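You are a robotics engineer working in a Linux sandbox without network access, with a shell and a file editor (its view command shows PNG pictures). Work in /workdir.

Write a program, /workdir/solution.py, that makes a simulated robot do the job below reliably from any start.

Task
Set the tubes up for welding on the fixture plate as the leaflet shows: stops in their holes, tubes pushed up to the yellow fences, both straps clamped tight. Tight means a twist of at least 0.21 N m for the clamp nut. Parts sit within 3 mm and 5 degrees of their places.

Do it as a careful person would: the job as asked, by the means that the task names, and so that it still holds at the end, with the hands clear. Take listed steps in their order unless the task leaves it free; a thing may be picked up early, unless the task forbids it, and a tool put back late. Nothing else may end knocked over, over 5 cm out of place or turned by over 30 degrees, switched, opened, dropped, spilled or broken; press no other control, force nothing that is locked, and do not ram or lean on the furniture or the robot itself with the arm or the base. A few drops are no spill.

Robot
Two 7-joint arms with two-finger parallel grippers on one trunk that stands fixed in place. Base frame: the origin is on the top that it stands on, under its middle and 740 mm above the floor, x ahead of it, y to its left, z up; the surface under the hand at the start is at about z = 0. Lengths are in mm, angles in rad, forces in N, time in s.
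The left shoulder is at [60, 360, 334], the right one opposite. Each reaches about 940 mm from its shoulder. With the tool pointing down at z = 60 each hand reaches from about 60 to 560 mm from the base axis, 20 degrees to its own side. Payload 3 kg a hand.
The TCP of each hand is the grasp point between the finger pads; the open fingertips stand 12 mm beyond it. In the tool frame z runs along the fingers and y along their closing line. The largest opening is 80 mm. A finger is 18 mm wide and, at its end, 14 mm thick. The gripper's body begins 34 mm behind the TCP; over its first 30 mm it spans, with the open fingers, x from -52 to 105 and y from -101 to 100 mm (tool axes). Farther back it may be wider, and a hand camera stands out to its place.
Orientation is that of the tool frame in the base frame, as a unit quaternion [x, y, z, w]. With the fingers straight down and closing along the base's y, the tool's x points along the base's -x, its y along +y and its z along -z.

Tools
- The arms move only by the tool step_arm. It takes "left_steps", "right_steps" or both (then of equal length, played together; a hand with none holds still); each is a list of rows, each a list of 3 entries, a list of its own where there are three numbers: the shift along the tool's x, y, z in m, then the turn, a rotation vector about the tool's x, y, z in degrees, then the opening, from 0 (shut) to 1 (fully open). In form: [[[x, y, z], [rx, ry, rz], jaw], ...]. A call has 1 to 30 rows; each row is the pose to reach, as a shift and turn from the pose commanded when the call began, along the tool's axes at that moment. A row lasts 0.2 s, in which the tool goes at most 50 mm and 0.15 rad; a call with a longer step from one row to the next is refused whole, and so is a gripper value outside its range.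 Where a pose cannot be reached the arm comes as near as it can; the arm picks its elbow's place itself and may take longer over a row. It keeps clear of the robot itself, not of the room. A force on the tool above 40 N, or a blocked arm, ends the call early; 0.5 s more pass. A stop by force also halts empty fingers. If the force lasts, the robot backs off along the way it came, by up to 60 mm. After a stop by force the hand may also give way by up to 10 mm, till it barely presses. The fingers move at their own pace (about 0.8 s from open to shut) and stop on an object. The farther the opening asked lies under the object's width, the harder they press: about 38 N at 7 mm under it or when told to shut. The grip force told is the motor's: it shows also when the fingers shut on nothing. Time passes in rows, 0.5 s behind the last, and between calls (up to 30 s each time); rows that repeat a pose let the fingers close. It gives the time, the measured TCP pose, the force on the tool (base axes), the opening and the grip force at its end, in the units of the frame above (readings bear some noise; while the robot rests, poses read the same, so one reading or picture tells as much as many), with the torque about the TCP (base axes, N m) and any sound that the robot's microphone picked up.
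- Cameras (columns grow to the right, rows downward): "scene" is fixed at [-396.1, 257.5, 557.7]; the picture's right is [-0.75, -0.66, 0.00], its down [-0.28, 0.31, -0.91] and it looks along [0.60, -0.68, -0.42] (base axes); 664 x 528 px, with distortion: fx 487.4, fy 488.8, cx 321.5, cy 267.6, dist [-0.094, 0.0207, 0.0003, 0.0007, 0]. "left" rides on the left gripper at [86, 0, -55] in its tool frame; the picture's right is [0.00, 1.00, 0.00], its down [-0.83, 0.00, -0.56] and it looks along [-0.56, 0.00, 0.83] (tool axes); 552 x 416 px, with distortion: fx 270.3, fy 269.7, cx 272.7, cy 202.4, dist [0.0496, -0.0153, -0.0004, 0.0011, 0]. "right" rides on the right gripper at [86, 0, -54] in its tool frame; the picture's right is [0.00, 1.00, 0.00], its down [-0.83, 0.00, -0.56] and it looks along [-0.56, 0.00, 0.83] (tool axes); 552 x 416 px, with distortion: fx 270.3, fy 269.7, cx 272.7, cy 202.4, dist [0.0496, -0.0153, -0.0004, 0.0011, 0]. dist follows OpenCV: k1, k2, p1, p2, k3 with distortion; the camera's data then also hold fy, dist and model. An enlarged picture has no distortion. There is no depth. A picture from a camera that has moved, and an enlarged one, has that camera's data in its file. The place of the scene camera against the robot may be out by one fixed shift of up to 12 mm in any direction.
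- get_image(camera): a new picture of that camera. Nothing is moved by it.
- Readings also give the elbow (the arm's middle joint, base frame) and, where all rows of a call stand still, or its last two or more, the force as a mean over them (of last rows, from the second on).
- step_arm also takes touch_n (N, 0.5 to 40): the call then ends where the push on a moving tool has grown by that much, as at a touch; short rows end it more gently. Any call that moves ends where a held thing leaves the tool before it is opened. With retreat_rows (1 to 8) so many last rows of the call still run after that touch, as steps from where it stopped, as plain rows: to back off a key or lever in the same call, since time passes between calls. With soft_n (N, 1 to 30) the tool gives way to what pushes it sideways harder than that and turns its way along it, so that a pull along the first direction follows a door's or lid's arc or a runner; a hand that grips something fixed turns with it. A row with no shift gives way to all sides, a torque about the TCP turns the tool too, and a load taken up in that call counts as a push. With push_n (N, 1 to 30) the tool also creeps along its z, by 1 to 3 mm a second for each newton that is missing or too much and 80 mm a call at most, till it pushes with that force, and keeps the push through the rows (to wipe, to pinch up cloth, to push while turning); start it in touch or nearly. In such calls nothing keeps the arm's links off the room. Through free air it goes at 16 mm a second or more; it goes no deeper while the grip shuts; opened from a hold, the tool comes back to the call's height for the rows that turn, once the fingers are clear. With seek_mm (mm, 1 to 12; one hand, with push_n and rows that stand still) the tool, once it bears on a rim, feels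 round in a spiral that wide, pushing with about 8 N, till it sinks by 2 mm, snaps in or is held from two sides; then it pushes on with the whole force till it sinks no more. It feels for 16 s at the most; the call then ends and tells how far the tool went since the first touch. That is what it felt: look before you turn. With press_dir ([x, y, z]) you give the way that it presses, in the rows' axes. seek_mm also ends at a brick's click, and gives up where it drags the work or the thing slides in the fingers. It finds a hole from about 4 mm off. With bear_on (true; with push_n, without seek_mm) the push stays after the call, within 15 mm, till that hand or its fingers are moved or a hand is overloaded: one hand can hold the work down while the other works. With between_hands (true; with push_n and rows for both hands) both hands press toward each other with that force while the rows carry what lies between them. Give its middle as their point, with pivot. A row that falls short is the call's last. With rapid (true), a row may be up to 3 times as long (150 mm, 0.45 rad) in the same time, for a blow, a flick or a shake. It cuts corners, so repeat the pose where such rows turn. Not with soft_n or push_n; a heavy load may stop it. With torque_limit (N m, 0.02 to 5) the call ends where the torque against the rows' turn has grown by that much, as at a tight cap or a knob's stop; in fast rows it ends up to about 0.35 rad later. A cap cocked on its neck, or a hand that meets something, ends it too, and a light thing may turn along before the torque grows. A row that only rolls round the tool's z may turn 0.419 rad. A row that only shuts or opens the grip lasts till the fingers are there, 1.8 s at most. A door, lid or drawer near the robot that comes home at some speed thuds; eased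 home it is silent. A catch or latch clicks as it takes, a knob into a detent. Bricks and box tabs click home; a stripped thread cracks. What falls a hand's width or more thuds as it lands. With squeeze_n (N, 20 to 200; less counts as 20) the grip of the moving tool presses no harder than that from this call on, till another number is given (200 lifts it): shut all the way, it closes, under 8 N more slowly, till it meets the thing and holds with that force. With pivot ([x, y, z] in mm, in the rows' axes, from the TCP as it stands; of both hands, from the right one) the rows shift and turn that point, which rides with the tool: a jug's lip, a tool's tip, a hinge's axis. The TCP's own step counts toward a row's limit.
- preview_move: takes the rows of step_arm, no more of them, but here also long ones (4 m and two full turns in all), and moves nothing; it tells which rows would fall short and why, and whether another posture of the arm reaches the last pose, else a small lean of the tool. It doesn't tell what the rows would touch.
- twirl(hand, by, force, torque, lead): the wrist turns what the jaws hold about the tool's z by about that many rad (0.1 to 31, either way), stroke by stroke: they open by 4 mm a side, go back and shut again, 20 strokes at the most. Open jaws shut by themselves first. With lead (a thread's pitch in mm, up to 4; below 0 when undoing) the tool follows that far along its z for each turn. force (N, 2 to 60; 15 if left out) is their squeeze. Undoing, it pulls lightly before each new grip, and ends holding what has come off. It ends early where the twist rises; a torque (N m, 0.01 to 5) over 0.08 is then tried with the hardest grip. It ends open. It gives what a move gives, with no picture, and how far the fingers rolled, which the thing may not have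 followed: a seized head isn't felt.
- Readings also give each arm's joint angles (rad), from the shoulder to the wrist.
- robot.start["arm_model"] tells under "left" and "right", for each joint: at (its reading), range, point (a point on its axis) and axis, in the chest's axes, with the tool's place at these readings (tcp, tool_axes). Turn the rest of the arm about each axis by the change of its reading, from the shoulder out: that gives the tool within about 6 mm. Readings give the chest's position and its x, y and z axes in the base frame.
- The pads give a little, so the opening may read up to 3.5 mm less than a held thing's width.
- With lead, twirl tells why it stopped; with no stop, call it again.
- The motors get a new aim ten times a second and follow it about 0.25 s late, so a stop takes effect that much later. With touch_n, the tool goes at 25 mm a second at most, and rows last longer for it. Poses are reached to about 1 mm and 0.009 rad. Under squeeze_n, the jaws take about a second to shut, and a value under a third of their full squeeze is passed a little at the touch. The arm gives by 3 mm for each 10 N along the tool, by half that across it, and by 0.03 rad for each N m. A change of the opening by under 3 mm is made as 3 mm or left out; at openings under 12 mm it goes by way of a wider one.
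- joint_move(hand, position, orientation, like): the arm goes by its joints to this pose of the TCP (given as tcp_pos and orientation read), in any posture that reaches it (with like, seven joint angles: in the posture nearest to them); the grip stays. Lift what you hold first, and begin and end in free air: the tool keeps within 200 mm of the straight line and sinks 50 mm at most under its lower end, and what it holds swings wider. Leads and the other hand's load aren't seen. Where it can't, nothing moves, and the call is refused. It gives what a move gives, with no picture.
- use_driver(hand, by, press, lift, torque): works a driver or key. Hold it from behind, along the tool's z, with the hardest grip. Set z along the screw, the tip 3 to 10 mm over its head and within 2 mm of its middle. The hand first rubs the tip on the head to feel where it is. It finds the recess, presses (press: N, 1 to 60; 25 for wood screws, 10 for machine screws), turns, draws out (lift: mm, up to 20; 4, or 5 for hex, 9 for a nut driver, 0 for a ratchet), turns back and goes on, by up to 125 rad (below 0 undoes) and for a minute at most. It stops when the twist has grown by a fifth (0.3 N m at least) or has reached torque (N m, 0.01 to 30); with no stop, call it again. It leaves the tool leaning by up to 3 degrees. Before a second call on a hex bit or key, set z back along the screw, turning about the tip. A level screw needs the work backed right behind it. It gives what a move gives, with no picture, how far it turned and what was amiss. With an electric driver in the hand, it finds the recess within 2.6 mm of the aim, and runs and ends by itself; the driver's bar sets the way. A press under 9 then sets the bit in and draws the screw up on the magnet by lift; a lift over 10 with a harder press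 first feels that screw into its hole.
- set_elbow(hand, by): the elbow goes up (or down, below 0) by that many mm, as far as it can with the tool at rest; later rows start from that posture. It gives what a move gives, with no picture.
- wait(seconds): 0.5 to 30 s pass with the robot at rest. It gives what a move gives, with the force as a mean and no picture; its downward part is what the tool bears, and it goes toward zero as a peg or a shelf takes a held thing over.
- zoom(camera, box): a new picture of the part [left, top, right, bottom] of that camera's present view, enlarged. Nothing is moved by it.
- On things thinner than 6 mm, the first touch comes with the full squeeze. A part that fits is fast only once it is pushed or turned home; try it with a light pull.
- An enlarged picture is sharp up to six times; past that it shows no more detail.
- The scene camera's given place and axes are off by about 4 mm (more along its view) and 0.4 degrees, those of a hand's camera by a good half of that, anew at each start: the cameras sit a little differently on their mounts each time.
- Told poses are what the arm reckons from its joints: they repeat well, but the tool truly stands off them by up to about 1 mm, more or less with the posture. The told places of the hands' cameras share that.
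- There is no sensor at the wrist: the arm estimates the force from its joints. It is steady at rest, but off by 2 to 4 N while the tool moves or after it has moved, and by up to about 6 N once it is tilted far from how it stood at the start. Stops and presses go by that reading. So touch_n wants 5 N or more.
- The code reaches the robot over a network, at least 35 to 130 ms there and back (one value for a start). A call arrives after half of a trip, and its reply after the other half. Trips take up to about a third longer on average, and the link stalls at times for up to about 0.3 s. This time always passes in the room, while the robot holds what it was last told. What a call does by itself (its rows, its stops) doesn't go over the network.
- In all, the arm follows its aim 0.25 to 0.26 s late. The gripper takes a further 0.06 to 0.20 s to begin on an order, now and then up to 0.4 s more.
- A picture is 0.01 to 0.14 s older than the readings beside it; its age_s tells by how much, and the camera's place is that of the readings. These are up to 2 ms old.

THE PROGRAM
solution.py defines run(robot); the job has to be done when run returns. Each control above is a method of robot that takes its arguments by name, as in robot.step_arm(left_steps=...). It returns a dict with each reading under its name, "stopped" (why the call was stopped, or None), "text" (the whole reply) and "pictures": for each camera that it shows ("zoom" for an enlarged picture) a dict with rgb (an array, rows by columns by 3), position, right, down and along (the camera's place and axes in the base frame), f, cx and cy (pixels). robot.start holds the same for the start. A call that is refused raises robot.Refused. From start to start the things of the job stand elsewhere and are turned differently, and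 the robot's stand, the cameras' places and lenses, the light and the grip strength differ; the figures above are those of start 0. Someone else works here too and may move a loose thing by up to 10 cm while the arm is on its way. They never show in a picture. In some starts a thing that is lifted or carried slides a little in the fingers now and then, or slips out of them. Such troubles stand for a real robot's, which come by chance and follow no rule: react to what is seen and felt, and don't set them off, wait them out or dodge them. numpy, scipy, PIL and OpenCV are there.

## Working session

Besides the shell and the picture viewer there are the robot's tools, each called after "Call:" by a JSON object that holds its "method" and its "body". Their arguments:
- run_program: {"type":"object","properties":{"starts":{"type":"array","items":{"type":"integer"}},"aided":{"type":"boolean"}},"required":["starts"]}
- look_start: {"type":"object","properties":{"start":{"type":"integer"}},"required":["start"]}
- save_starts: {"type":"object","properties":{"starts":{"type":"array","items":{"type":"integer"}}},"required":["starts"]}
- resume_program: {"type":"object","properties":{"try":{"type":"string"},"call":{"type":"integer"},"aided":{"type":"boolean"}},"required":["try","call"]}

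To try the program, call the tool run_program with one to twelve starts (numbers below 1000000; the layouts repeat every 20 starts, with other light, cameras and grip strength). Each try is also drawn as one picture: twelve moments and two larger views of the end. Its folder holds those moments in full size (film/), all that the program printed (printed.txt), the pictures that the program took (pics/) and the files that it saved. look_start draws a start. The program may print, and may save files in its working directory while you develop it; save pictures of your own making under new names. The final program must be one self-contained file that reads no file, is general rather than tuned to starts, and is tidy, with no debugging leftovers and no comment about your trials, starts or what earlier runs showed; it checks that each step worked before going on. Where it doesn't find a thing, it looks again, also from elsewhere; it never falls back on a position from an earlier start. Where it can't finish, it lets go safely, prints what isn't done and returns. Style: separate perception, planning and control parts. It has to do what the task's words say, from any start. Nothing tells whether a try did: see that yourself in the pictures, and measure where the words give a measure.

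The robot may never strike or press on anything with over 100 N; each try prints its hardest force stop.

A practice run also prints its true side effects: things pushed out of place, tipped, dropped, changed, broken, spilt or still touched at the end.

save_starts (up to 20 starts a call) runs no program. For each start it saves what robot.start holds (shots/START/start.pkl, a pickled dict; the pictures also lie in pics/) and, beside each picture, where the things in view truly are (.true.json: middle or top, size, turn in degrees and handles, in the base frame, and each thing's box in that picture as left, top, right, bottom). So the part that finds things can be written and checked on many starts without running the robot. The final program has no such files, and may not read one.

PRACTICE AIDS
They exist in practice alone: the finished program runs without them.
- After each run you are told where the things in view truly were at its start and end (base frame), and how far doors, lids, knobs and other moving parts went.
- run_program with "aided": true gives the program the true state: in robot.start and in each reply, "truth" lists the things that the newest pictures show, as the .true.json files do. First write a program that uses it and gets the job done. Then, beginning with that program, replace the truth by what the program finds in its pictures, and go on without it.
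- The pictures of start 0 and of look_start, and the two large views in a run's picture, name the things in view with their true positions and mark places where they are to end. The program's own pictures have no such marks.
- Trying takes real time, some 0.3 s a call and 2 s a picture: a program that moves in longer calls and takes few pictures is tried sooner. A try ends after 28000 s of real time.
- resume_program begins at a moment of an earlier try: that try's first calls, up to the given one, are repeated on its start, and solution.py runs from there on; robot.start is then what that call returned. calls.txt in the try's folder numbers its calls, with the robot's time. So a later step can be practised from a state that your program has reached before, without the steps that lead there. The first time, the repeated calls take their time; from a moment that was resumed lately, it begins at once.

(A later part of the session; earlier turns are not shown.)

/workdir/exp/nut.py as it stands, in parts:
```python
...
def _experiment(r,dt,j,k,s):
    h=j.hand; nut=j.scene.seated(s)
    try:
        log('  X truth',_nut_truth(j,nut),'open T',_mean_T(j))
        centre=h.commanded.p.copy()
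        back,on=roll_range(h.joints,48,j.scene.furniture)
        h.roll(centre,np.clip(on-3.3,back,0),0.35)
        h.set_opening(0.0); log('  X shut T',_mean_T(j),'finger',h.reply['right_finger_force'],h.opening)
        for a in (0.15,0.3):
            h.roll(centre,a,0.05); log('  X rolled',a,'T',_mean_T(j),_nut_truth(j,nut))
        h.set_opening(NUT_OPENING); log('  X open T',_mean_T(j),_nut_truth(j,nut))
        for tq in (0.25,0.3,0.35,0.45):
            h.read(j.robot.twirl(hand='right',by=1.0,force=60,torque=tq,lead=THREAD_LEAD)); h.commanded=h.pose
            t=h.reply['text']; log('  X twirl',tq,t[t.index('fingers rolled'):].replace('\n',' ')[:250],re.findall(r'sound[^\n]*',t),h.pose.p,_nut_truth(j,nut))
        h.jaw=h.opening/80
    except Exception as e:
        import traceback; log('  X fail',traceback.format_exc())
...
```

Call:
{"method": "run_program", "body": {"starts": [103,99,118,97,93,67], "aided": true}}

```text
start 103: the program ran to its end; ended at 1956 s after 1037 calls; force stops 0; side effects: none; picture: runs/036_start103/film.png
truly, at the start (base frame, mm): long tube middle [443.0, 79.0, 13.0], turned -2.0 degrees; long tube middle [472.0, -50.0, 13.0], turned -7.0 degrees; short tube middle [158.0, -92.0, 13.0], turned -14.0 degrees; short tube middle [493.0, -260.0, 13.0], turned 69.0 degrees; short tube middle [370.0, -725.0, 13.0], turned -176.0 degrees; round stop middle [450.0, -452.0, 17.0], turned 46.0 degrees; clamp strap middle [439.0, -554.0, 6.0], turned -91.0 degrees; clamp strap middle [411.0, -603.0, 6.0], turned -89.0 degrees; clamp nut middle [490.0, -681.0, 6.0], turned 6.0 degrees; clamp nut middle [506.0, -503.0, 6.0], turned 158.0 degrees; welding leaflet middle [645.0, -382.0, 133.0], turned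 -89.0 degrees; rubber glide middle [486.0, 144.0, 6.0], turned -90.0 degrees; rubber glide middle [414.0, 144.0, 6.0], turned -90.0 degrees; knurled foot middle [331.0, 144.0, 24.0], turned -90.0 degrees; rubber glide middle [486.0, 216.0, 6.0], turned -90.0 degrees; rubber glide middle [414.0, 216.0, 6.0], turned -90.0 degrees
truly, at the end (base frame, mm): long tube middle [241.0, -315.0, 33.0], turned -90.0 degrees; long tube middle [390.0, -315.0, 33.0], turned 90.0 degrees; short tube middle [316.0, -190.0, 33.0], turned 0.0 degrees; short tube middle [316.0, -290.0, 33.0], turned 180.0 degrees; short tube middle [316.0, -440.0, 33.0], turned 0.0 degrees; round stop middle [315.0, -265.0, 26.0], turned -116.0 degrees; round stop middle [315.0, -315.0, 26.0], turned 85.0 degrees; round stop middle [315.0, -415.0, 26.0], turned -69.0 degrees; round stop middle [215.0, -415.0, 26.0], turned 19.0 degrees; round stop middle [215.0, -215.0, 26.0], turned 121.0 degrees; round stop middle [315.0, -465.0, 26.0], turned 26.0 degrees; clamp strap middle [315.0, -365.0, 51.0], turned -90.0 degrees; clamp strap middle [315.0, -215.0, 51.0], turned -90.0 degrees; clamp nut middle [315.0, -365.0, 63.0], turned -88.0 degrees; clamp nut middle [315.0, -215.0, 63.0], turned -128.0 degrees; stop block middle [260.0, -615.0, 9.0], turned -90.0 degrees
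Looking again: the arm met something on its way (stopped (right hand): the arm was blocked; the commanded pose is now the measured
Looking again: the stop is not in the fingers.
Looking again: the short tube at (421, -616) is no longer there.
The tubes are set up and both straps are clamped.

start 99: the program ran to its end; ended at 2332 s after 1139 calls; force stops 0; side effects: none; picture: runs/036_start99/film.png
truly, at the start (base frame, mm): long tube middle [469.0, -81.0, 13.0], turned 0.0 degrees; long tube middle [231.0, -180.0, 13.0], turned -15.0 degrees; short tube middle [293.0, -270.0, 13.0], turned 5.0 degrees; short tube middle [446.0, -225.0, 13.0], turned 8.0 degrees; short tube middle [394.0, -848.0, 13.0], turned 165.0 degrees; round stop middle [270.0, -661.0, 17.0], turned -70.0 degrees; round stop middle [137.0, -619.0, 17.0], turned -23.0 degrees; round stop middle [210.0, -877.0, 17.0], turned -74.0 degrees; round stop middle [143.0, -435.0, 12.0], turned 93.0 degrees; round stop middle [623.0, -782.0, 17.0], turned -128.0 degrees; round stop middle [137.0, -794.0, 17.0], turned -163.0 degrees; clamp strap middle [423.0, -688.0, 6.0], turned -95.0 degrees; clamp strap middle [462.0, -760.0, 6.0], turned -87.0 degrees; clamp nut middle [475.0, -449.0, 6.0], turned -176.0 degrees; clamp nut middle [458.0, -526.0, 6.0], turned 73.0 degrees; stop block middle [260.0, -765.0, 9.0], turned -90.0 degrees
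truly, at the end (base frame, mm): long tube middle [241.0, -465.0, 33.0], turned -90.0 degrees; long tube middle [390.0, -465.0, 33.0], turned 90.0 degrees; short tube middle [316.0, -440.0, 33.0], turned 0.0 degrees; short tube middle [316.0, -340.0, 33.0], turned 0.0 degrees; short tube middle [316.0, -590.0, 33.0], turned 0.0 degrees; round stop middle [215.0, -365.0, 26.0], turned -21.0 degrees; round stop middle [315.0, -415.0, 26.0], turned 7.0 degrees; round stop middle [315.0, -465.0, 26.0], turned 17.0 degrees; round stop middle [315.0, -615.0, 26.0], turned 124.0 degrees; round stop middle [315.0, -565.0, 26.0], turned -134.0 degrees; round stop middle [215.0, -565.0, 26.0], turned -27.0 degrees; clamp strap middle [316.0, -516.0, 51.0], turned 90.0 degrees; clamp strap middle [314.0, -364.0, 51.0], turned -90.0 degrees; clamp nut middle [315.0, -365.0, 63.0], turned 83.0 degrees; clamp nut middle [315.0, -515.0, 71.0], turned -76.0 degrees; knurled foot middle [259.0, -6.0, 24.0], turned -90.0 degrees
Looking again: the stop does not go down into its place.
Looking again: the stop at (622, -780) is no longer there.
Looking again: the stop sits askew in the fingers.
Looking again: the long tube is not in the fingers.
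Planning anew: the arm cannot follow the way.
Planning anew: the arm cannot follow the way.
Planning anew: the arm cannot follow the way.
Looking again: the nut is not in the fingers.
Looking again: no loose nut is to be seen.
Looking again: no loose nut is to be seen.
Looking again: no loose nut is to be seen.
Looking again: no loose nut is to be seen.
Looking again: no loose nut is to be seen.
Looking again: no loose nut is to be seen.
The job is not finished: the attempts with the nut have run out.
Not done: put in (nut), tighten (nut), check (nut).

start 118: the program ran to its end; ended at 2805 s after 1908 calls; force stops 0; side effects: none; picture: runs/036_start118/film.png
truly, at the start (base frame, mm): long tube middle [374.0, 4.0, 13.0], turned 1.0 degrees; long tube middle [294.0, -54.0, 13.0], turned 0.0 degrees; short tube middle [237.0, -153.0, 13.0], turned -157.0 degrees; short tube middle [423.0, -328.0, 13.0], turned -109.0 degrees; short tube middle [352.0, -716.0, 13.0], turned -1.0 degrees; round stop middle [411.0, -512.0, 17.0], turned -92.0 degrees; round stop middle [345.0, -581.0, 12.0], turned -1.0 degrees; round stop middle [400.0, -557.0, 17.0], turned 22.0 degrees; round stop middle [369.0, -656.0, 17.0], turned -157.0 degrees; round stop middle [296.0, -595.0, 17.0], turned -54.0 degrees; clamp strap middle [443.0, -603.0, 6.0], turned 91.0 degrees; clamp strap middle [430.0, -761.0, 6.0], turned -89.0 degrees; clamp nut middle [438.0, -177.0, 6.0], turned 94.0 degrees; clamp nut middle [438.0, -438.0, 6.0], turned -103.0 degrees; welding leaflet middle [580.0, -356.0, 133.0], turned -93.0 degrees; rubber glide middle [436.0, 94.0, 6.0], turned -90.0 degrees
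truly, at the end (base frame, mm): long tube middle [190.0, -365.0, 33.0], turned 90.0 degrees; long tube middle [340.0, -365.0, 33.0], turned 90.0 degrees; short tube middle [265.0, -240.0, 33.0], turned 180.0 degrees; short tube middle [265.0, -340.0, 33.0], turned 0.0 degrees; short tube middle [266.0, -490.0, 33.0], turned -180.0 degrees; round stop middle [265.0, -315.0, 26.0], turned -76.0 degrees; round stop middle [265.0, -515.0, 26.0], turned 168.0 degrees; round stop middle [165.0, -265.0, 26.0], turned -146.0 degrees; round stop middle [265.0, -465.0, 26.0], turned 52.0 degrees; round stop middle [265.0, -365.0, 26.0], turned 53.0 degrees; round stop middle [165.0, -465.0, 26.0], turned 79.0 degrees; clamp strap middle [265.0, -265.0, 51.0], turned 90.0 degrees; clamp strap middle [265.0, -414.0, 51.0], turned -88.0 degrees; clamp nut middle [265.0, -415.0, 63.0], turned -112.0 degrees; clamp nut middle [265.0, -265.0, 63.0], turned -42.0 degrees; stop block middle [210.0, -665.0, 9.0], turned -90.0 degrees
Looking again: the stop cannot be put in with this grip.
Looking again: the nut at (265, -416) does not get tight on its strap.
The tubes are set up and both straps are clamped.

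start 97: the program ran to its end; ended at 1385 s after 747 calls; force stops 0; side effects: none; picture: runs/036_start97/film.png
truly, at the start (base frame, mm): long tube middle [347.0, -69.0, 13.0], turned -2.0 degrees; long tube middle [275.0, -159.0, 13.0], turned 0.0 degrees; short tube middle [476.0, -416.0, 13.0], turned -112.0 degrees; short tube middle [323.0, -248.0, 13.0], turned -47.0 degrees; short tube middle [424.0, -806.0, 13.0], turned -2.0 degrees; round stop middle [368.0, -875.0, 17.0], turned 176.0 degrees; round stop middle [471.0, -656.0, 17.0], turned -114.0 degrees; round stop middle [177.0, -678.0, 17.0], turned -34.0 degrees; round stop middle [613.0, -806.0, 17.0], turned 143.0 degrees; round stop middle [225.0, -876.0, 17.0], turned 139.0 degrees; round stop middle [122.0, -566.0, 17.0], turned 19.0 degrees; clamp strap middle [425.0, -700.0, 6.0], turned -90.0 degrees; clamp strap middle [420.0, -752.0, 6.0], turned -81.0 degrees; clamp nut middle [458.0, -534.0, 6.0], turned 93.0 degrees; clamp nut middle [473.0, -583.0, 6.0], turned -98.0 degrees; stop block middle [260.0, -765.0, 9.0], turned -90.0 degrees
truly, at the end (base frame, mm): long tube middle [390.0, -465.0, 33.0], turned -90.0 degrees; long tube middle [241.0, -465.0, 33.0], turned 90.0 degrees; short tube middle [316.0, -440.0, 33.0], turned 180.0 degrees; short tube middle [316.0, -340.0, 33.0], turned 180.0 degrees; short tube middle [316.0, -590.0, 33.0], turned -180.0 degrees; round stop middle [315.0, -565.0, 26.0], turned -65.0 degrees; round stop middle [315.0, -415.0, 26.0], turned -99.0 degrees; round stop middle [215.0, -365.0, 26.0], turned 86.0 degrees; round stop middle [315.0, -465.0, 26.0], turned -127.0 degrees; round stop middle [315.0,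 -615.0, 26.0], turned -86.0 degrees; round stop middle [215.0, -565.0, 26.0], turned 19.0 degrees; clamp strap middle [315.0, -515.0, 51.0], turned 90.0 degrees; clamp strap middle [315.0, -365.0, 51.0], turned -90.0 degrees; clamp nut middle [315.0, -515.0, 63.0], turned 40.0 degrees; clamp nut middle [315.0, -365.0, 63.0], turned 0.0 degrees; stop block middle [260.0, -765.0, 9.0], turned -90.0 degrees
The tubes are set up and both straps are clamped.

start 93: the program ran to its end; ended at 1575 s after 843 calls; force stops 0; side effects: none; picture: runs/036_start93/film.png
truly, at the start (base frame, mm): long tube middle [410.0, -93.0, 13.0], turned -177.0 degrees; long tube middle [331.0, -152.0, 13.0], turned 3.0 degrees; short tube middle [210.0, -234.0, 13.0], turned -165.0 degrees; short tube middle [468.0, -215.0, 13.0], turned -178.0 degrees; short tube middle [459.0, -813.0, 13.0], turned 1.0 degrees; round stop middle [164.0, -547.0, 17.0], turned -134.0 degrees; round stop middle [349.0, -833.0, 17.0], turned 28.0 degrees; round stop middle [134.0, -625.0, 17.0], turned -62.0 degrees; round stop middle [497.0, -561.0, 17.0], turned -9.0 degrees; round stop middle [569.0, -852.0, 17.0], turned -17.0 degrees; round stop middle [407.0, -875.0, 17.0], turned -52.0 degrees; clamp strap middle [450.0, -710.0, 6.0], turned -92.0 degrees; clamp strap middle [464.0, -756.0, 6.0], turned -88.0 degrees; clamp nut middle [476.0, -662.0, 6.0], turned 80.0 degrees; clamp nut middle [503.0, -409.0, 6.0], turned 9.0 degrees; stop block middle [260.0, -765.0, 9.0], turned -90.0 degrees
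truly, at the end (base frame, mm): long tube middle [241.0, -465.0, 33.0], turned -90.0 degrees; long tube middle [390.0, -465.0, 33.0], turned 90.0 degrees; short tube middle [316.0, -340.0, 33.0], turned 0.0 degrees; short tube middle [316.0, -440.0, 33.0], turned 0.0 degrees; short tube middle [316.0, -590.0, 33.0], turned 180.0 degrees; round stop middle [215.0, -365.0, 26.0], turned 167.0 degrees; round stop middle [315.0, -465.0, 26.0], turned 144.0 degrees; round stop middle [215.0, -565.0, 26.0], turned -62.0 degrees; round stop middle [315.0, -415.0, 26.0], turned 21.0 degrees; round stop middle [315.0, -565.0, 26.0], turned 88.0 degrees; round stop middle [315.0, -615.0, 26.0], turned 69.0 degrees; clamp strap middle [315.0, -515.0, 51.0], turned 90.0 degrees; clamp strap middle [315.0, -365.0, 51.0], turned -90.0 degrees; clamp nut middle [315.0, -515.0, 63.0], turned -99.0 degrees; clamp nut middle [315.0, -365.0, 63.0], turned -163.0 degrees; stop block middle [260.0, -765.0, 9.0], turned -90.0 degrees
Looking again: the stop does not go down into its place.
Looking again: the fingers met something beside the long tube at (370, -475).
The tubes are set up and both straps are clamped.

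start 67: the program ran to its end; ended at 1556 s after 797 calls; force stops 0; side effects: none; picture: runs/036_start67/film.png
truly, at the start (base frame, mm): long tube middle [503.0, -107.0, 13.0], turned 5.0 degrees; long tube middle [512.0, -182.0, 13.0], turned -2.0 degrees; short tube middle [207.0, -166.0, 13.0], turned 67.0 degrees; short tube middle [331.0, -258.0, 13.0], turned 3.0 degrees; short tube middle [405.0, -820.0, 13.0], turned 0.0 degrees; round stop middle [173.0, -469.0, 17.0], turned -62.0 degrees; round stop middle [145.0, -665.0, 17.0], turned -79.0 degrees; round stop middle [398.0, -868.0, 17.0], turned -49.0 degrees; round stop middle [127.0, -572.0, 17.0], turned -104.0 degrees; round stop middle [349.0, -754.0, 17.0], turned -69.0 degrees; round stop middle [67.0, -673.0, 17.0], turned -101.0 degrees; clamp strap middle [418.0, -665.0, 6.0], turned -86.0 degrees; clamp strap middle [520.0, -758.0, 6.0], turned -85.0 degrees; clamp nut middle [475.0, -535.0, 6.0], turned -29.0 degrees; clamp nut middle [479.0, -461.0, 6.0], turned 23.0 degrees; rubber glide middle [486.0, -6.0, 6.0], turned -90.0 degrees
truly, at the end (base frame, mm): long tube middle [241.0, -465.0, 33.0], turned 90.0 degrees; long tube middle [390.0, -465.0, 33.0], turned 90.0 degrees; short tube middle [316.0, -340.0, 33.0], turned 0.0 degrees; short tube middle [316.0, -440.0, 33.0], turned 0.0 degrees; short tube middle [316.0, -590.0, 33.0], turned 180.0 degrees; round stop middle [315.0, -565.0, 26.0], turned -2.0 degrees; round stop middle [215.0, -365.0, 26.0], turned 55.0 degrees; round stop middle [315.0, -615.0, 26.0], turned 92.0 degrees; round stop middle [215.0, -565.0, 26.0], turned -101.0 degrees; round stop middle [315.0, -465.0, 26.0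], turned -99.0 degrees; round stop middle [315.0, -415.0, 26.0], turned -72.0 degrees; clamp strap middle [315.0, -516.0, 51.0], turned -90.0 degrees; clamp strap middle [315.0, -365.0, 51.0], turned -90.0 degrees; clamp nut middle [315.0, -515.0, 63.0], turned -78.0 degrees; clamp nut middle [315.0, -365.0, 63.0], turned -155.0 degrees; stop block middle [260.0, -765.0, 9.0], turned -90.0 degrees
Looking again: the stop is not in the fingers.
Looking again: the short tube is not in the fingers.
The tubes are set up and both straps are clamped.
```

```bash
cd /workdir; for s in 67 93 97 118 103 99; do echo "== $s"; grep "  X \|  roll\|tight" runs/036_start$s/log.txt | sed 's/the torque grew by the amount asked//; s/the twist at the wrist/tw/; s/fingers rolled/fr/' | cut -c1-170; done | head -190
```

```text
== 67
 927 == tighten
1063   roll 2.58 of 3.30 [ 315.4 -365.2   70.7] T 0.17 0.42 in row 23 : 
1069   roll 0.11 of 3.30 [ 315.5 -365.5   70.7] T 0.22 0.42 in row 3 : 
1074   roll 0.17 of 3.30 [ 315.8 -364.9   71. ] T 0.09 0.42 in row 3 : 
1076   tight [ 315.8 -364.9   71. ] [-0.95  0.4   1.17  2.77  2.06 -0.42 -2.03]
1086   X truth (-153.0, 63.0) open T 0.097+-0.012
1100   X shut T 0.145+-0.148 finger 23.7 28.6
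1112   X rolled 0.15 T 0.162+-0.105 (-153.0, 63.0)
1126   X rolled 0.3 T 0.231+-0.097 (-153.0, 63.0)
1138   X open T 0.266+-0.007 (-153.0, 63.0)
1154   X twirl 0.25 fr: 0.995 strokes: 2 [] [ 315.2 -365.7   71.2] (-154.0, 63.0)
1170   X twirl 0.3 fr: 0.995 strokes: 2 [] [ 314.6 -365.4   71.2] (-154.0, 63.0)
1186   X twirl 0.35 fr: 0.995 strokes: 2 [] [ 314.7 -365.    70.9] (-155.0, 63.0)
1201   X twirl 0.45 fr: 0.646 strokes: 2 stopped: tw rose to the torque asked for [] [ 314.5 -364.6   70.5] (-155.0, 63.0)
1238 == tighten
1388   roll 2.21 of 3.30 [ 315.  -514.9   70.4] T 0.2 0.42 in row 20 : 
1394   roll 0.17 of 3.30 [ 315.2 -515.    70.8] T 0.1 0.42 in row 3 : 
1413   roll 0.22 of 3.30 [ 315.1 -515.4   70.5] T 0.08 0.28 in row 3 : 
1418   roll 0.35 of 3.30 [ 315.3 -515.2   70.8] T 0.23 0.28 in row 4 : 
1423   roll 0.31 of 3.30 [ 315.3 -515.1   71.2] T 0.12 0.28 in row 5 : 
1425   tight [ 315.3 -515.1   71.2] [-1.97 -0.45  1.77  2.9   1.28  0.46 -1.84]
1436   X truth (-77.0, 63.0) open T 0.089+-0.008
1448   X shut T 0.140+-0.034 finger 24.0 29.4
1461   X rolled 0.15 T 0.087+-0.050 (-76.0, 63.0)
1474   X rolled 0.3 T 0.136+-0.064 (-77.0, 63.0)
1486   X open T 0.130+-0.006 (-77.0, 63.0)
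1493   X twirl 0.25 fr: 0.995 strokes: 1 [] [ 315.5 -515.5   70.9] (-77.0, 63.0)
1510   X twirl 0.3 fr: 0.995 strokes: 2 [] [ 315.1 -515.3   70.4] (-77.0, 63.0)
1518   X twirl 0.35 fr: 0.995 strokes: 1 [] [ 314.8 -515.3   70.2] (-78.0, 63.0)
1540   X twirl 0.45 fr: 0.995 strokes: 2 [] [ 314.7 -515.3   69.9] (-78.0, 63.0)
== 93
 917 == tighten
1063   roll 2.12 of 3.30 [ 315.4 -365.4   70.8] T 0.0 0.42 in row 19 : 
1072   roll 1.16 of 3.30 [ 315.4 -365.    71.5] T -0.09 0.42 in row 12 : 
1099   roll 3.28 of 3.30 [ 316.  -365.7   70.3] T 0.18 0.28 in row 29 : 
1105   roll 0.13 of 3.30 [ 315.4 -365.4   71.2] T 0.07 0.28 in row 3 : 
1126   roll 0.77 of 3.30 [ 315.2 -365.    71.3] T 0.09 0.28 in row 8 : 
1131   roll 0.09 of 3.30 [ 315.3 -365.3   71. ] T 0.08 0.28 in row 3 : 
1137   roll 0.30 of 3.30 [ 314.8 -365.3   71.2] T 0.14 0.28 in row 4 : 
1138   tight [ 314.8 -365.3   71.2] [-0.92  0.38  1.14  2.76  2.11 -0.41 -1.98]
1149   X truth (-163.0, 63.0) open T 0.118+-0.004
1162   X shut T -0.051+-0.080 finger 21.0 29.4
1174   X rolled 0.15 T -0.203+-0.168 (-162.0, 63.0)
1187   X rolled 0.3 T -0.074+-0.095 (-162.0, 63.0)
1200   X open T 0.017+-0.005 (-162.0, 63.0)
1213   X twirl 0.25 fr: 0.035 strokes: 2 stopped: tw rose to the torque asked for [] [ 315.1 -365.2   70.6] (-162.0, 63.0)
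1220   X twirl 0.3 fr: 0.995 strokes: 1 [] [ 315.3 -365.1   70.2] (-162.0, 63.0)
1228   X twirl 0.35 fr: 0.995 strokes: 1 [] [ 315.8 -364.8   71. ] (-162.0, 63.0)
1234   X twirl 0.45 fr: 0.995 strokes: 1 [] [ 315.5 -365.3   70.7] (-163.0, 63.0)
1273 == tighten
1414   roll 1.93 of 3.30 [ 315.  -515.3   70.5] T 0.04 0.42 in row 17 : 
1444   roll 2.32 of 3.30 [ 315.2 -515.1   70.8] T -0.03 0.42 in row 21 : 
1450   roll 0.13 of 3.30 [ 315.2 -515.2   71.3] T 0.08 0.28 in row 3 : 
1454   roll 0.23 of 3.30 [ 315.2 -515.3   71.1] T 0.12 0.28 in row 4 : 
1456   tight [ 315.2 -515.3   71.1] [-1.97 -0.45  1.78  2.9   1.27  0.46 -1.99]
1466   X truth (-98.0, 63.0) open T 0.097+-0.005
1480   X shut T 0.175+-0.028 finger 20.5 29.2
1492   X rolled 0.15 T 0.218+-0.054 (-98.0, 63.0)
1505   X rolled 0.3 T 0.147+-0.068 (-98.0, 63.0)
1517   X open T 0.185+-0.005 (-98.0, 63.0)
1531   X twirl 0.25 fr: 0.035 strokes: 2 stopped: tw rose to the torque asked for [] [ 315.4 -515.2   70.8] (-98.0, 63.0)
1545   X twirl 0.3 fr: 0.506 strokes: 2 stopped: tw rose to the torque asked for [] [ 315.3 -515.3   70.6] (-98.0, 63.0)
1552   X twirl 0.35 fr: 0.995 strokes: 1 [] [ 315.3 -515.1   70.4] (-99.0, 63.0)
1560   X twirl 0.45 fr: 0.995 strokes: 1 [] [ 315.1 -515.    69.9] (-99.0, 63.0)
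== 97
 763 == tighten
 901   roll 1.94 of 3.30 [ 315.2 -365.4   70.3] T -0.06 0.42 in row 17 : 
 919   roll 0.13 of 3.30 [ 315.2 -364.8   71.6] T -0.1 0.28 in row 3 : 
 924   roll 0.18 of 3.30 [ 315.  -364.6   71.3] T 0.18 0.28 in row 3 : 
 928   roll 0.23 of 3.30 [ 315.2 -364.2   71.1] T 0.11 0.28 in row 3 : 
 929   tight [ 315.2 -364.2   71.1] [ 0.5   0.27 -0.67  2.66 -2.58 -0.31 -1.95]
 940   X truth (1.0, 63.0) open T 0.110+-0.006
 953   X shut T -0.102+-0.069 finger 20.6 29.2
 965   X rolled 0.15 T 0.135+-0.073 (1.0, 63.0)
 978   X rolled 0.3 T 0.066+-0.058 (0.0, 63.0)
 990   X open T 0.116+-0.010 (0.0, 63.0)
1003   X twirl 0.25 fr: 0.017 strokes: 2 stopped: tw rose to the torque asked for [] [ 315.4 -364.5   70.6] (0.0, 63.0)
1015   X twirl 0.3 fr: 0.017 strokes: 2 stopped: tw rose to the torque asked for [] [ 315.6 -364.2   70.4] (0.0, 63.0)
1022   X twirl 0.35 fr: 0.995 strokes: 1 [] [ 316.7 -365.6   70.7] (0.0, 63.0)
1038   X twirl 0.45 fr: 0.995 strokes: 2 [] [ 315.5 -366.4   70.8] (-1.0, 63.0)
1075 == tighten
1231   roll 0.27 of 3.30 [ 315.5 -514.6   70.6] T 0.2 0.28 in row 4 : 
1242   roll 2.41 of 3.30 [ 314.8 -514.8   70.3] T 0.08 0.28 in row 22 : 
1248   roll 0.28 of 3.30 [ 315.7 -514.7   71.3] T 0.05 0.28 in row 3 : 
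1253   roll 0.28 of 3.30 [ 315.7 -514.5   70.4] T -0.06 0.28 in row 3 : 
1254   tight [ 315.7 -514.6   70.4] [ 1.22  0.6  -1.38  2.89  1.39  0.6  -1.93]
1265   X truth (42.0, 63.0) open T 0.051+-0.007
1277   X shut T -0.003+-0.029 finger 20.9 29.2
1289   X rolled 0.15 T -0.021+-0.057 (43.0, 63.0)
1302   X rolled 0.3 T 0.121+-0.066 (42.0, 63.0)
1314   X open T 0.110+-0.006 (42.0, 63.0)
1330   X twirl 0.25 fr: 0.995 strokes: 2 [] [ 315.1 -515.4   69.7] (42.0, 63.0)
1344   X twirl 0.3 fr: 0.017 strokes: 2 stopped: tw rose to the torque asked for [] [ 315.1 -515.6   69.6] (42.0, 63.0)
1352   X twirl 0.35 fr: 0.995 strokes: 1 [] [ 314.7 -515.5   69.6] (41.0, 63.0)
1367   X twirl 0.45 fr: 0.995 strokes: 2 [] [ 315.2 -515.3   70.1] (40.0, 63.0)
== 118
1088 == tighten
1224   roll 2.18 of 3.30 [ 265.5 -265.1   70.3] T -0.24 0.42 in row 19 : 
1230   roll 0.26 of 3.30 [ 265.  -265.5   70.9] T 0.12 0.42 in row 4 : 
1235   roll 0.10 of 3.30 [ 265.2 -264.8   71. ] T 0.0 0.42 in row 3 : 
1236   tight [ 265.2 -264.8   71. ] [-2.07 -0.22  2.31  2.77 -2.49 -0.27 -1.99]
1247   X truth (-42.0, 63.0) open T -0.078+-0.004
1260   X shut T -0.117+-0.065 finger 36.9 29.0
1273   X rolled 0.15 T -0.133+-0.068 (-41.0, 63.0)
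1286   X rolled 0.3 T -0.076+-0.100 (-42.0, 63.0)
1298   X open T -0.054+-0.005 (-42.0, 63.0)
1312   X twirl 0.25 fr: 0.017 strokes: 2 stopped: tw rose to the torque asked for [] [ 265.5 -264.3   70.8] (-42.0, 63.0)
1331   X twirl 0.3 fr: 0.0 strokes: 2 stopped: tw rose to the torque asked for [] [ 264.9 -264.    70.5] (-42.0, 63.0)
1343   X twirl 0.35 fr: 0.017 strokes: 2 stopped: tw rose to the torque asked for [] [ 264.8 -263.8   70.3] (-42.0, 63.0)
1360   X twirl 0.45 fr: 0.995 strokes: 2 [] [ 265.4 -265.5   70.2] (-42.0, 63.0)
1395   roll 1.63 of 2.99 [ 265.6 -415.8   77.9] T -0.05 0.42 in row 16 : the arm was blocked (arm near the robo
1398 == tighten
1410   roll 0.76 of 3.30 [ 264.7 -415.4   78.9] T -0.09 0.42 in row 8 : the arm was blocked (arm near the robot
1417   roll 1.14 of 3.30 [ 264.7 -415.1   78.5] T 0.07 0.42 in row 12 : the arm was blocked (arm near the robo
1423   roll 0.46 of 3.30 [ 264.9 -415.3   78.1] T 0.01 0.42 in row 5 : the arm was blocked (arm near the robot
1428   roll 0.30 of 3.30 [ 264.4 -415.8   77.8] T 0.02 0.42 in row 4 : the arm was blocked (arm near the robot
1433   roll 0.19 of 3.30 [ 264.9 -415.5   77.8] T -0.02 0.42 in row 4 : the arm was blocked (arm near the robot
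1440   roll 2.01 of 3.30 [ 264.9 -414.5   77.4] T -0.02 0.42 in row 19 : the arm was blocked (arm near the robo
1447   roll 0.59 of 3.30 [ 264.6 -415.2   77.8] T -0.1 0.42 in row 6 : the arm was blocked (arm near the robot
1454   roll 1.37 of 3.30 [ 264.7 -414.9   77.5] T 0.04 0.42 in row 13 : the arm was blocked (arm near the robo
1461   roll 1.18 of 3.30 [ 264.  -415.1   77.5] T -0.04 0.42 in row 12 : the arm was blocked (arm near the robo
1467   roll 0.43 of 3.30 [ 264.8 -415.5   76.8] T -0.07 0.42 in row 5 : the arm was blocked (arm near the robot
1472   roll 0.53 of 3.30 [ 264.7 -415.5   76.7] T -0.13 0.42 in row 6 : the arm was blocked (arm near the robot
1479   roll 1.01 of 3.30 [ 264.9 -415.3   76.5] T -0.02 0.42 in row 10 : the arm was blocked (arm near the robo
1484   roll 0.36 of 3.30 [ 264.4 -415.6   76.5] T -0.05 0.42 in row 5 : the arm was blocked (arm near the robot
1490   roll 0.59 of 3.30 [ 264.7 -415.3   76.6] T -0.13 0.42 in row 7 : the arm was blocked (arm near the robot
1495   roll 0.36 of 3.30 [ 264.1 -415.4   76.6] T -0.14 0.42 in row 5 : the arm was blocked (arm near the robot
1501   roll 0.56 of 3.30 [ 264.4 -415.5   76.7] T 0.0 0.42 in row 6 : the arm was blocked (arm near the robot
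1506   roll 0.31 of 3.30 [ 264.4 -415.6   76.6] T -0.1 0.42 in row 4 : the arm was blocked (arm near the robot
1513   roll 1.31 of 3.30 [ 264.8 -415.    75.4] T -0.05 0.42 in row 13 : the arm was blocked (arm near the robo
1532   roll 0.39 of 3.30 [ 264.9 -415.3   75.5] T -0.04 0.42 in row 5 : the arm was blocked (arm near the robot
1540   roll 2.07 of 3.30 [ 265.1 -414.9   75.1] T -0.03 0.42 in row 19 : the arm was blocked (arm near the robo
1546   roll 0.72 of 3.30 [ 264.7 -415.2   74.7] T -0.12 0.42 in row 8 : the arm was blocked (arm near the robot
1552   roll 0.77 of 3.30 [ 264.8 -415.2   74.4] T -0.02 0.42 in row 8 : the arm was blocked (arm near the robot
1558   roll 0.64 of 3.30 [ 264.6 -415.2   74.4] T -0.05 0.42 in row 6 : the arm was blocked (arm near the robot
1563   roll 0.35 of 3.30 [ 264.7 -415.4   74.4] T -0.11 0.42 in row 5 : the arm was blocked (arm near the robot
1568   roll 0.30 of 3.30 [ 264.5 -415.5   74.2] T -0.03 0.42 in row 4 : the arm was blocked (arm near the robot
1573   roll 0.24 of 3.30 [ 264.4 -415.7   74.1] T -0.01 0.42 in row 4 : the arm was blocked (arm near the robot
1578   roll 0.12 of 3.30 [ 264.3 -415.7   74. ] T -0.03 0.42 in row 3 : the arm was blocked (arm near the robot
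1582   roll 0.06 of 3.30 [ 264.3 -415.8   73.8] T -0.13 0.42 in row 2 : the arm was blocked (arm near the robot
1587   roll 0.05 of 3.30 [ 264.1 -416.    73.8] T 0.08 0.42 in row 2 : the arm was blocked (arm near the robot
1592   roll 0.07 of 3.30 [ 264.9 -415.3   73.3] T 0.03 0.42 in row 2 : the arm was blocked (arm near the robot
1595   roll 0.02 of 3.30 [ 264.9 -415.3   73.3] T 0.01 0.42 in row 2 : the arm was blocked (arm near the robot
1599   roll 0.00 of 3.30 [ 264.9 -415.3   73.2] T -0.03 0.42 in row 1 : the arm was blocked (arm near the robot
1602   roll 0.00 of 3.30 [ 264.9 -415.3   73.1] T 0.04 0.42 in row 1 : the arm was blocked (arm near the robot
1605   roll 0.00 of 3.30 [ 265.  -415.3   73.1] T -0.02 0.42 in row 1 : the arm was blocked (arm near the robot
1609   roll 0.00 of 3.30 [ 265.  -415.3   73. ] T -0.01 0.42 in row 1 : the arm was blocked (arm near the robot
1612   roll 0.00 of 3.30 [ 265.  -415.3   72.9] T -0.1 0.42 in row 1 : the arm was blocked (arm near the robot
1615   roll -0.00 of 3.30 [ 265.  -415.2   72.9] T -0.07 0.42 in row 1 : the arm was blocked (arm near the robot
1618   roll 0.00 of 3.30 [ 265.2 -415.2   72.8] T -0.05 0.42 in row 1 : the arm was blocked (arm near the robot
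1622   roll 0.00 of 3.30 [ 265.2 -415.2   72.8] T -0.08 0.42 in row 1 : the arm was blocked (arm near the robot
1625   roll 0.00 of 3.30 [ 265.2 -415.2   72.7] T -0.09 0.42 in row 1 : the arm was blocked (arm near the robot
1628   roll 0.00 of 3.30 [ 265.2 -415.2   72.7] T -0.09 0.42 in row 1 : the arm was blocked (arm near the robot
1632   roll 0.00 of 3.30 [ 265.2 -415.2   72.6] T -0.12 0.42 in row 1 : the arm was blocked (arm near the robot
1635   roll 0.00 of 3.30 [ 265.2 -415.2   72.5] T -0.1 0.42 in row 1 : the arm was blocked (arm near the robot
1638   roll 0.00 of 3.30 [ 265.2 -415.2   72.5] T -0.1 0.42 in row 1 : the arm was blocked (arm near the robot
1641   roll 0.00 of 3.30 [ 265.2 -415.2   72.4] T -0.08 0.42 in row 1 : the arm was blocked (arm near the robot
1644   roll 0.00 of 3.30 [ 265.2 -415.2   72.4] T -0.06 0.42 in row 1 : the arm was blocked (arm near the robot
1648   roll 0.00 of 3.30 [ 265.2 -415.2   72.3] T -0.07 0.42 in row 1 : the arm was blocked (arm near the robot
1651   roll 0.00 of 3.30 [ 265.2 -415.1   72.3] T -0.11 0.42 in row 1 : the arm was blocked (arm near the robot
1654   roll 0.00 of 3.30 [ 265.2 -415.1   72.3] T -0.15 0.42 in row 1 : the arm was blocked (arm near the robot
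1658   roll 0.00 of 3.30 [ 265.2 -415.1   72.3] T -0.06 0.42 in row 1 : the arm was blocked (arm near the robot
1661   roll 0.00 of 3.30 [ 265.2 -415.1   72.3] T 0.01 0.42 in row 1 : the arm was blocked (arm near the robot
1664   roll 0.00 of 3.30 [ 265.1 -415.1   72.3] T -0.02 0.42 in row 1 : the arm was blocked (arm near the robot
1667   roll 0.00 of 3.30 [ 265.1 -415.1   72.3] T 0.04 0.42 in row 1 : the arm was blocked (arm near the robot
1670   roll 0.00 of 3.30 [ 265.1 -415.1   72.3] T 0.06 0.42 in row 1 : the arm was blocked (arm near the robot
1673   roll 0.00 of 3.30 [ 265.1 -415.1   72.3] T 0.03 0.42 in row 1 : the arm was blocked (arm near the robot
1676   roll 0.00 of 3.30 [ 265.1 -415.2   72.3] T 0.09 0.42 in row 1 : the arm was blocked (arm near the robot
1680   roll 0.00 of 3.30 [ 265.1 -415.2   72.3] T 0.01 0.42 in row 1 : the arm was blocked (arm near the robot
1683   roll 0.00 of 3.30 [ 265.1 -415.2   72.3] T -0.04 0.42 in row 1 : the arm was blocked (arm near the robot
1686   roll 0.00 of 3.30 [ 265.1 -415.2   72.3] T -0.05 0.42 in row 1 : the arm was blocked (arm near the robot
1690   roll 0.00 of 3.30 [ 265.  -415.2   72.3] T -0.02 0.42 in row 1 : the arm was blocked (arm near the robot
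1693   roll 0.00 of 3.30 [ 265.  -415.2   72.3] T 0.02 0.42 in row 1 : the arm was blocked (arm near the robot
1696   roll 0.00 of 3.30 [ 265.  -415.2   72.3] T -0.02 0.42 in row 1 : the arm was blocked (arm near the robot
1700   roll 0.00 of 3.30 [ 265.  -415.3   72.3] T 0.04 0.42 in row 1 : the arm was blocked (arm near the robot
1703   roll 0.00 of 3.30 [ 265.  -415.3   72.3] T -0.02 0.42 in row 1 : the arm was blocked (arm near the robot
1706   roll 0.00 of 3.30 [ 265.  -415.3   72.3] T -0.03 0.42 in row 1 : the arm was blocked (arm near the robot
1709   roll 0.00 of 3.30 [ 265.  -415.3   72.3] T -0.01 0.42 in row 1 : the arm was blocked (arm near the robot
1712   roll 0.00 of 3.30 [ 265.  -415.3   72.3] T -0.01 0.42 in row 1 : the arm was blocked (arm near the robot
1716   roll 0.00 of 3.30 [ 265.  -415.3   72.3] T -0.02 0.42 in row 1 : the arm was blocked (arm near the robot
1719   roll 0.00 of 3.30 [ 265.  -415.3   72.3] T -0.05 0.42 in row 1 : the arm was blocked (arm near the robot
1722   roll 0.00 of 3.30 [ 264.9 -415.3   72.3] T -0.04 0.42 in row 1 : the arm was blocked (arm near the robot
1726   roll 0.00 of 3.30 [ 264.9 -415.3   72.3] T -0.08 0.42 in row 1 : the arm was blocked (arm near the robot
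1729   roll 0.00 of 3.30 [ 264.9 -415.4   72.3] T -0.09 0.42 in row 1 : the arm was blocked (arm near the robot
1732   roll 0.00 of 3.30 [ 264.9 -415.4   72.3] T -0.03 0.42 in row 1 : the arm was blocked (arm near the robot
1736   roll 0.00 of 3.30 [ 264.9 -415.4   72.3] T 0.03 0.42 in row 1 : the arm was blocked (arm near the robot
1739   roll 0.00 of 3.30 [ 264.9 -415.4   72.3] T 0.02 0.42 in row 1 : the arm was blocked (arm near the robot
1742   roll 0.00 of 3.30 [ 264.9 -415.4   72.3] T -0.05 0.42 in row 1 : the arm was blocked (arm near the robot
1745   roll 0.00 of 3.30 [ 264.9 -415.4   72.3] T -0.01 0.42 in row 1 : the arm was blocked (arm near the robot
```

```bash
cd /workdir; for s in 103 99; do echo "== $s"; grep "  X \|  roll\|tight" runs/036_start$s/log.txt | grep -v "rolled\|open T" | sed 's/the torque grew by the amount asked//; s/the twist at the wrist/tw/; s/fingers rolled/fr/' | cut -c1-130; done; grep -n "PRINT" runs/036_start{103,99,118,93}/log.txt | cut -c1-330 | grep -v "no loose"
```

```text
== 103
1356 == tighten
1494   roll 2.61 of 3.30 [ 315.5 -214.    70.2] T -0.11 0.42 in row 23 : 
1500   roll 0.08 of 3.30 [ 315.6 -214.    71. ] T 0.01 0.42 in row 3 : 
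1505   roll 0.09 of 3.30 [ 315.6 -213.9   70.9] T -0.16 0.42 in row 3 : 
1506   tight [ 315.6 -213.9   70.9] [-0.83 -0.61  1.75  2.9   1.4   0.61 -2.05]
1530   X shut T -0.080+-0.052 finger 33.3 28.6
1658 == tighten
1796   roll 2.37 of 3.30 [ 315.5 -364.5   70. ] T -0.01 0.42 in row 22 : 
1804   roll 0.88 of 3.30 [ 314.6 -364.    69.9] T -0.01 0.42 in row 9 : 
1823   roll 0.06 of 3.30 [ 314.4 -364.8   70.5] T -0.23 0.28 in row 2 : 
1827   roll 0.01 of 3.30 [ 315.3 -365.    70.2] T -0.05 0.28 in row 2 : 
1830   roll 0.01 of 3.30 [ 315.2 -365.1   70.1] T -0.07 0.28 in row 2 : 
1832   tight [ 315.2 -365.1   70.1] [-0.95  0.42  1.18  2.77  2.04 -0.43 -2.15]
1854   X shut T 0.206+-0.168 finger 33.1 28.6
== 99
1480 == tighten
1626   roll 1.84 of 3.30 [ 315.8 -364.2   72.6] T -0.01 0.42 in row 17 : 
1632   roll 0.17 of 3.30 [ 315.8 -363.7   72.8] T -0.47 0.42 in row 3 : 
1638   roll 0.47 of 3.30 [ 315.3 -363.7   72.6] T -0.3 0.42 in row 5 : 
1639   tight [ 315.4 -363.8   72.7] [-0.88  0.36  1.09  2.74  2.19 -0.39 -1.77]
1664   X shut T -0.025+-0.188 finger 35.5 28.8
2332 PRINT Not done: put in (nut), tighten (nut), check (nut).
runs/036_start103/log.txt:19: 106 PRINT Looking again: the arm met something on its way (stopped (right hand): the arm was blocked; the commanded pose is now the measured one).
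runs/036_start103/log.txt:75: 405 PRINT Looking again: the stop is not in the fingers.
runs/036_start103/log.txt:238:1034 PRINT Looking again: the short tube at (421, -616) is no longer there.
runs/036_start103/log.txt:372:1956 PRINT The tubes are set up and both straps are clamped.
runs/036_start99/log.txt:39: 130 PRINT Looking again: the stop does not go down into its place.
runs/036_start99/log.txt:72: 274 PRINT Looking again: the stop at (622, -780) is no longer there.
runs/036_start99/log.txt:81: 333 PRINT Looking again: the stop sits askew in the fingers.
runs/036_start99/log.txt:119: 489 PRINT Looking again: the long tube is not in the fingers.
runs/036_start99/log.txt:130: 547 PRINT Planning anew: the arm cannot follow the way.
runs/036_start99/log.txt:144: 630 PRINT Planning anew: the arm cannot follow the way.
runs/036_start99/log.txt:158: 707 PRINT Planning anew: the arm cannot follow the way.
runs/036_start99/log.txt:387:1777 PRINT Looking again: the nut is not in the fingers.
runs/036_start99/log.txt:428:2332 PRINT The job is not finished: the attempts with the nut have run out.
runs/036_start99/log.txt:429:2332 PRINT Not done: put in (nut), tighten (nut), check (nut).
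runs/036_start118/log.txt:39: 208 PRINT Looking again: the stop cannot be put in with this grip.
runs/036_start118/log.txt:630:2556 PRINT Looking again: the nut at (265, -416) does not get tight on its strap.
runs/036_start118/log.txt:653:2805 PRINT The tubes are set up and both straps are clamped.
runs/036_start93/log.txt:81: 264 PRINT Looking again: the stop does not go down into its place.
runs/036_start93/log.txt:112: 381 PRINT Looking again: the fingers met something beside the long tube at (370, -475).
runs/036_start93/log.txt:315:1575 PRINT The tubes are set up and both straps are clamped.
```

```bash
cd /workdir && cat src/40_arm_model.py
```

```text
# ======================================================================================
# Planning: the right arm's kinematics and shape
# ======================================================================================

SHOULDER = np.array([60.0, -360.0, 334.0])
UPPER_ARM = np.array([82.5, 0.0, 316.0])
FOREARM = np.array([-82.5, 0.0, 384.0])
WRIST_TO_TCP = np.array([-88.0, 0.0, 207.0])
JOINT_LOW = np.array([-2.862, -1.727, -2.862, 0.105, -2.862, -0.575, -3.647])
JOINT_HIGH = np.array([2.862, 1.727, 2.862, 3.036, 2.862, 3.124, 2.076])
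JOINT_MARGIN = 0.03
ROLL_SAMPLES = np.arange(JOINT_LOW[6] + 0.06, JOINT_HIGH[6] - 0.05, 0.1)
FULL_OPENING = 80.0
FINGER_REACH = 12.0      # of the fingertips beyond the TCP
FINGER_THICKNESS = 14.0
FINGER_HALF_WIDTH = 9.0
SELF_MARGIN = 22.0       # that the controller keeps between the arm's own links

CAMERA_PLACE = np.array([86.0, 0.0, -54.5])
CAMERA_ALONG = np.array([-0.56, 0.0, 0.83])
CAMERA_CUBE = Pose((92.0, 0.0, -64.0), rot_y(-0.593))(
    box_surface((-12, 12), (-13, 13), (-12, 12), 12))
PALM_POINTS = np.vstack([
    box_surface((-20, 20), (-102, 102), (-42, -34), 8),
    box_surface((-25, 25), (-102, 102), (-72, -56), 17),
    box_surface((-31, 31), (-104, 102), (-115, -90), 26),
    box_surface((-52, -30), (-20, 20), (-85, -48), 11),
    box_surface((-38, 38), (-100, -45), (-150, -115), 38),
    CAMERA_CUBE, np.linspace((30, 0, -92), (80, 0, -68), 5)])
WRIST_BALLS = beads((0, 0, -150), (0, 0, -255), 46, 4)
FOREARM_BALLS = np.vstack([
    beads((0, 50, 0), (0, -5, 0), 50, 2), beads((0, 95, 0), (0, 85, -120), 42, 3),
    beads((0, 60, -170), (0, 0, -260), 50, 3)])
ELBOW_BALLS = beads((0, -60, 0), (0, 60, 0), 62, 3)
COARSE_HAND_BALLS = np.vstack([
    beads((0, -84, -54), (0, 84, -54), 25, 8), beads((0, -74, -95), (0, 74, -95), 35, 5),
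    [(92, 0, -64, 20), (55, 0, -82, 12), (-41, 0, -66, 24), (0, -70, -132, 40)]])
ROBOT_FOOT = post(62, -352, 102, (-50, 160))
LEFT_HAND_REST = np.array([360.0, 430.0, 420.0])
ROBOT_SOLIDS = [ROBOT_FOOT, block((-130, 50), (-475, -245), (-50, 110)),
                post(0, 0, 50, (-50, 1500)), post(0, 0, 62, (-50, 80)),
                block((-135, 88), (-48, 48), (60, 120)),
                post(60, 360, 150, (-50, 900)), block((0, 480), (280, 600), (390, 1000))]


def finger_points(opening):
    """Points on both fingers; they flare out behind the pads."""
    inner = opening / 2
    finger = np.vstack([
        box_surface((-9, 9), (inner, inner + FINGER_THICKNESS), (-6, FINGER_REACH), 5),
        box_surface((-10, 10), (inner + 14, inner + 20), (-14, -13), 7),
        box_surface((-11, 11), (inner + 15, inner + 26), (-32, -22), 8)])
    return np.vstack([finger, finger * (1, -1, 1)])


@lru_cache(64)
def hand_balls(opening, fine):
    """The hand's shape in the tool frame, closely or roughly."""
    if fine:
        return as_balls(np.vstack([finger_points(opening), PALM_POINTS]))
    y = opening / 2
    fingers = [(0, s * (y + dy), z, 13) for s in (1, -1) for dy, z in ((7, 2), (17, -22))]
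    return np.vstack([fingers, COARSE_HAND_BALLS])


class Postures:
    """Forward kinematics of a stack of joint vectors."""

    def __init__(self, joints):
        q = self.q = np.atleast_2d(joints)
        self.R1 = rot_z(q[:, 0])
        self.R2 = self.R1 @ rot_y(q[:, 1])
        self.R3 = self.R2 @ rot_z(q[:, 2])
        r4 = self.R3 @ rot_y(q[:, 3])
        self.R5 = r4 @ rot_z(q[:, 4])
        r6 = self.R5 @ rot_y(q[:, 5])
        self.R = r6 @ rot_z(q[:, 6])
        self.elbow = SHOULDER + self.R3 @ UPPER_ARM
        self.wrist = self.elbow + r4 @ FOREARM
        self.p = self.wrist + r6 @ WRIST_TO_TCP

    def tool(self, index=0):
        return Pose(self.p[index], self.R[index])

    def on_tool(self, balls):
        return carried(balls, self.p, self.R)

    def link_balls(self):
        return np.concatenate([self.on_tool(WRIST_BALLS),
                               carried(FOREARM_BALLS, self.wrist, self.R5),
                               carried(ELBOW_BALLS, self.elbow, self.R3)], 1)

    def toward(self, tool):
        """The postures at a nearby tool pose, by the least motion of the joints that are free."""
        axes = np.stack([self.R1[:, :, 2], self.R1[:, :, 1], self.R3[:, :, 2], self.R3[:, :, 1],
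                         self.R5[:, :, 2], self.R5[:, :, 1], self.R[:, :, 2]], 1)
        hubs = [SHOULDER] * 3 + [self.elbow, self.wrist, self.wrist, self.p]
        rates = np.concatenate([np.cross(axes, np.stack([self.p - hub for hub in hubs], 1)), axes], 2)
        turn = Rotation.from_matrix(tool.R @ self.R.transpose(0, 2, 1)).as_rotvec()
        twist = np.c_[tool.p - self.p, turn][..., None]
        for _ in range(2):
            damped = rates.transpose(0, 2, 1) @ rates + 1e-6 * np.eye(6)
            q = self.q + (rates @ np.linalg.solve(damped, twist))[..., 0]
            rates[np.minimum(q - JOINT_LOW, JOINT_HIGH - q) < JOINT_MARGIN] = 0
        return Postures(q)

    def joint_room(self):
        return np.minimum(self.q - JOINT_LOW, JOINT_HIGH - self.q).min(1)

    def self_room(self, balls):
        """How far the balls stay outside the controller's margin round the shoulder."""
        hub, n = 72 * self.R1[:, :, 1], len(self.q)
        neck = np.tile(SHOULDER - 134 * UP, (n, 1))
        upper = SHOULDER + 150 * self.R2[:, :, 2]
        links = [(neck - 100 * UP, neck), (neck, SHOULDER - hub), (SHOULDER - hub, SHOULDER + hub),
                 (SHOULDER + hub, upper), (upper, SHOULDER + 220 * self.R2[:, :, 2])]
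        room = np.full(n, np.inf)
        for a, b in links:
            along, offset = (b - a)[:, None], balls[..., :3] - a[:, None]
            t = np.clip((offset * along).sum(-1) / (along * along).sum(-1), 0, 1)
            gap = np.linalg.norm(offset - t[..., None] * along, axis=-1) - balls[..., 3]
            room = np.minimum(room, gap.min(1))
        return room - 58 - SELF_MARGIN


def carried(balls, positions, rotations):
    """Balls given in a moving frame, placed at each of a stack of poses."""
    out = np.empty((len(positions), len(balls), 4))
    out[..., :3] = balls[:, :3] @ rotations.transpose(0, 2, 1) + positions[:, None]
    out[..., 3] = balls[:, 3]
    return out


def inverse_kinematics(tool, rolls=ROLL_SAMPLES):
    """All joint vectors that reach a tool pose, for each given angle of the last joint."""
    r6 = tool.R @ rot_z(-rolls)
    wrist = tool.p - r6 @ WRIST_TO_TCP - SHOULDER
    upper, fore = np.linalg.norm(UPPER_ARM), np.linalg.norm(FOREARM)
    bend = ((wrist ** 2).sum(1) - upper ** 2 - fore ** 2) / (2 * upper * fore)
    straight = np.arctan2(UPPER_ARM[0], UPPER_ARM[2]) - np.arctan2(FOREARM[0], FOREARM[2])
    q4 = np.arccos(np.clip(bend, -1, 1)) + straight
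    in_link4 = rot_y(-q4) @ UPPER_ARM + FOREARM
    in_link6 = np.einsum("nji,nj->ni", r6, wrist)
    lean = in_link4[:, 2] / np.hypot(in_link6[:, 0], in_link6[:, 2])
    possible = (np.abs(bend) < 1) & (np.abs(lean) < 1)
    found = []
    for fold in (1, -1):
        q6 = np.arctan2(-in_link6[:, 0], in_link6[:, 2]) + fold * np.arccos(np.clip(lean, -1, 1))
        q6 = wrap(q6 - 1.3) + 1.3
        in_link5 = np.einsum("nij,nj->ni", rot_y(q6), in_link6) * np.sign(in_link4[:, :1])
        q5 = -np.arctan2(in_link5[:, 1], in_link5[:, 0])
        r3 = r6 @ rot_y(-q6) @ rot_z(-q5) @ rot_y(-q4)
        for s in (1, -1):
            q = np.c_[np.arctan2(s * r3[:, 1, 2], s * r3[:, 0, 2]),
                      s * np.arccos(np.clip(r3[:, 2, 2], -1, 1)),
                      np.arctan2(s * r3[:, 2, 1], -s * r3[:, 2, 0]), q4, q5, q6, rolls]
            found.append(q[possible & (q > JOINT_LOW).all(1) & (q < JOINT_HIGH).all(1)])
    return np.vstack(found)
```

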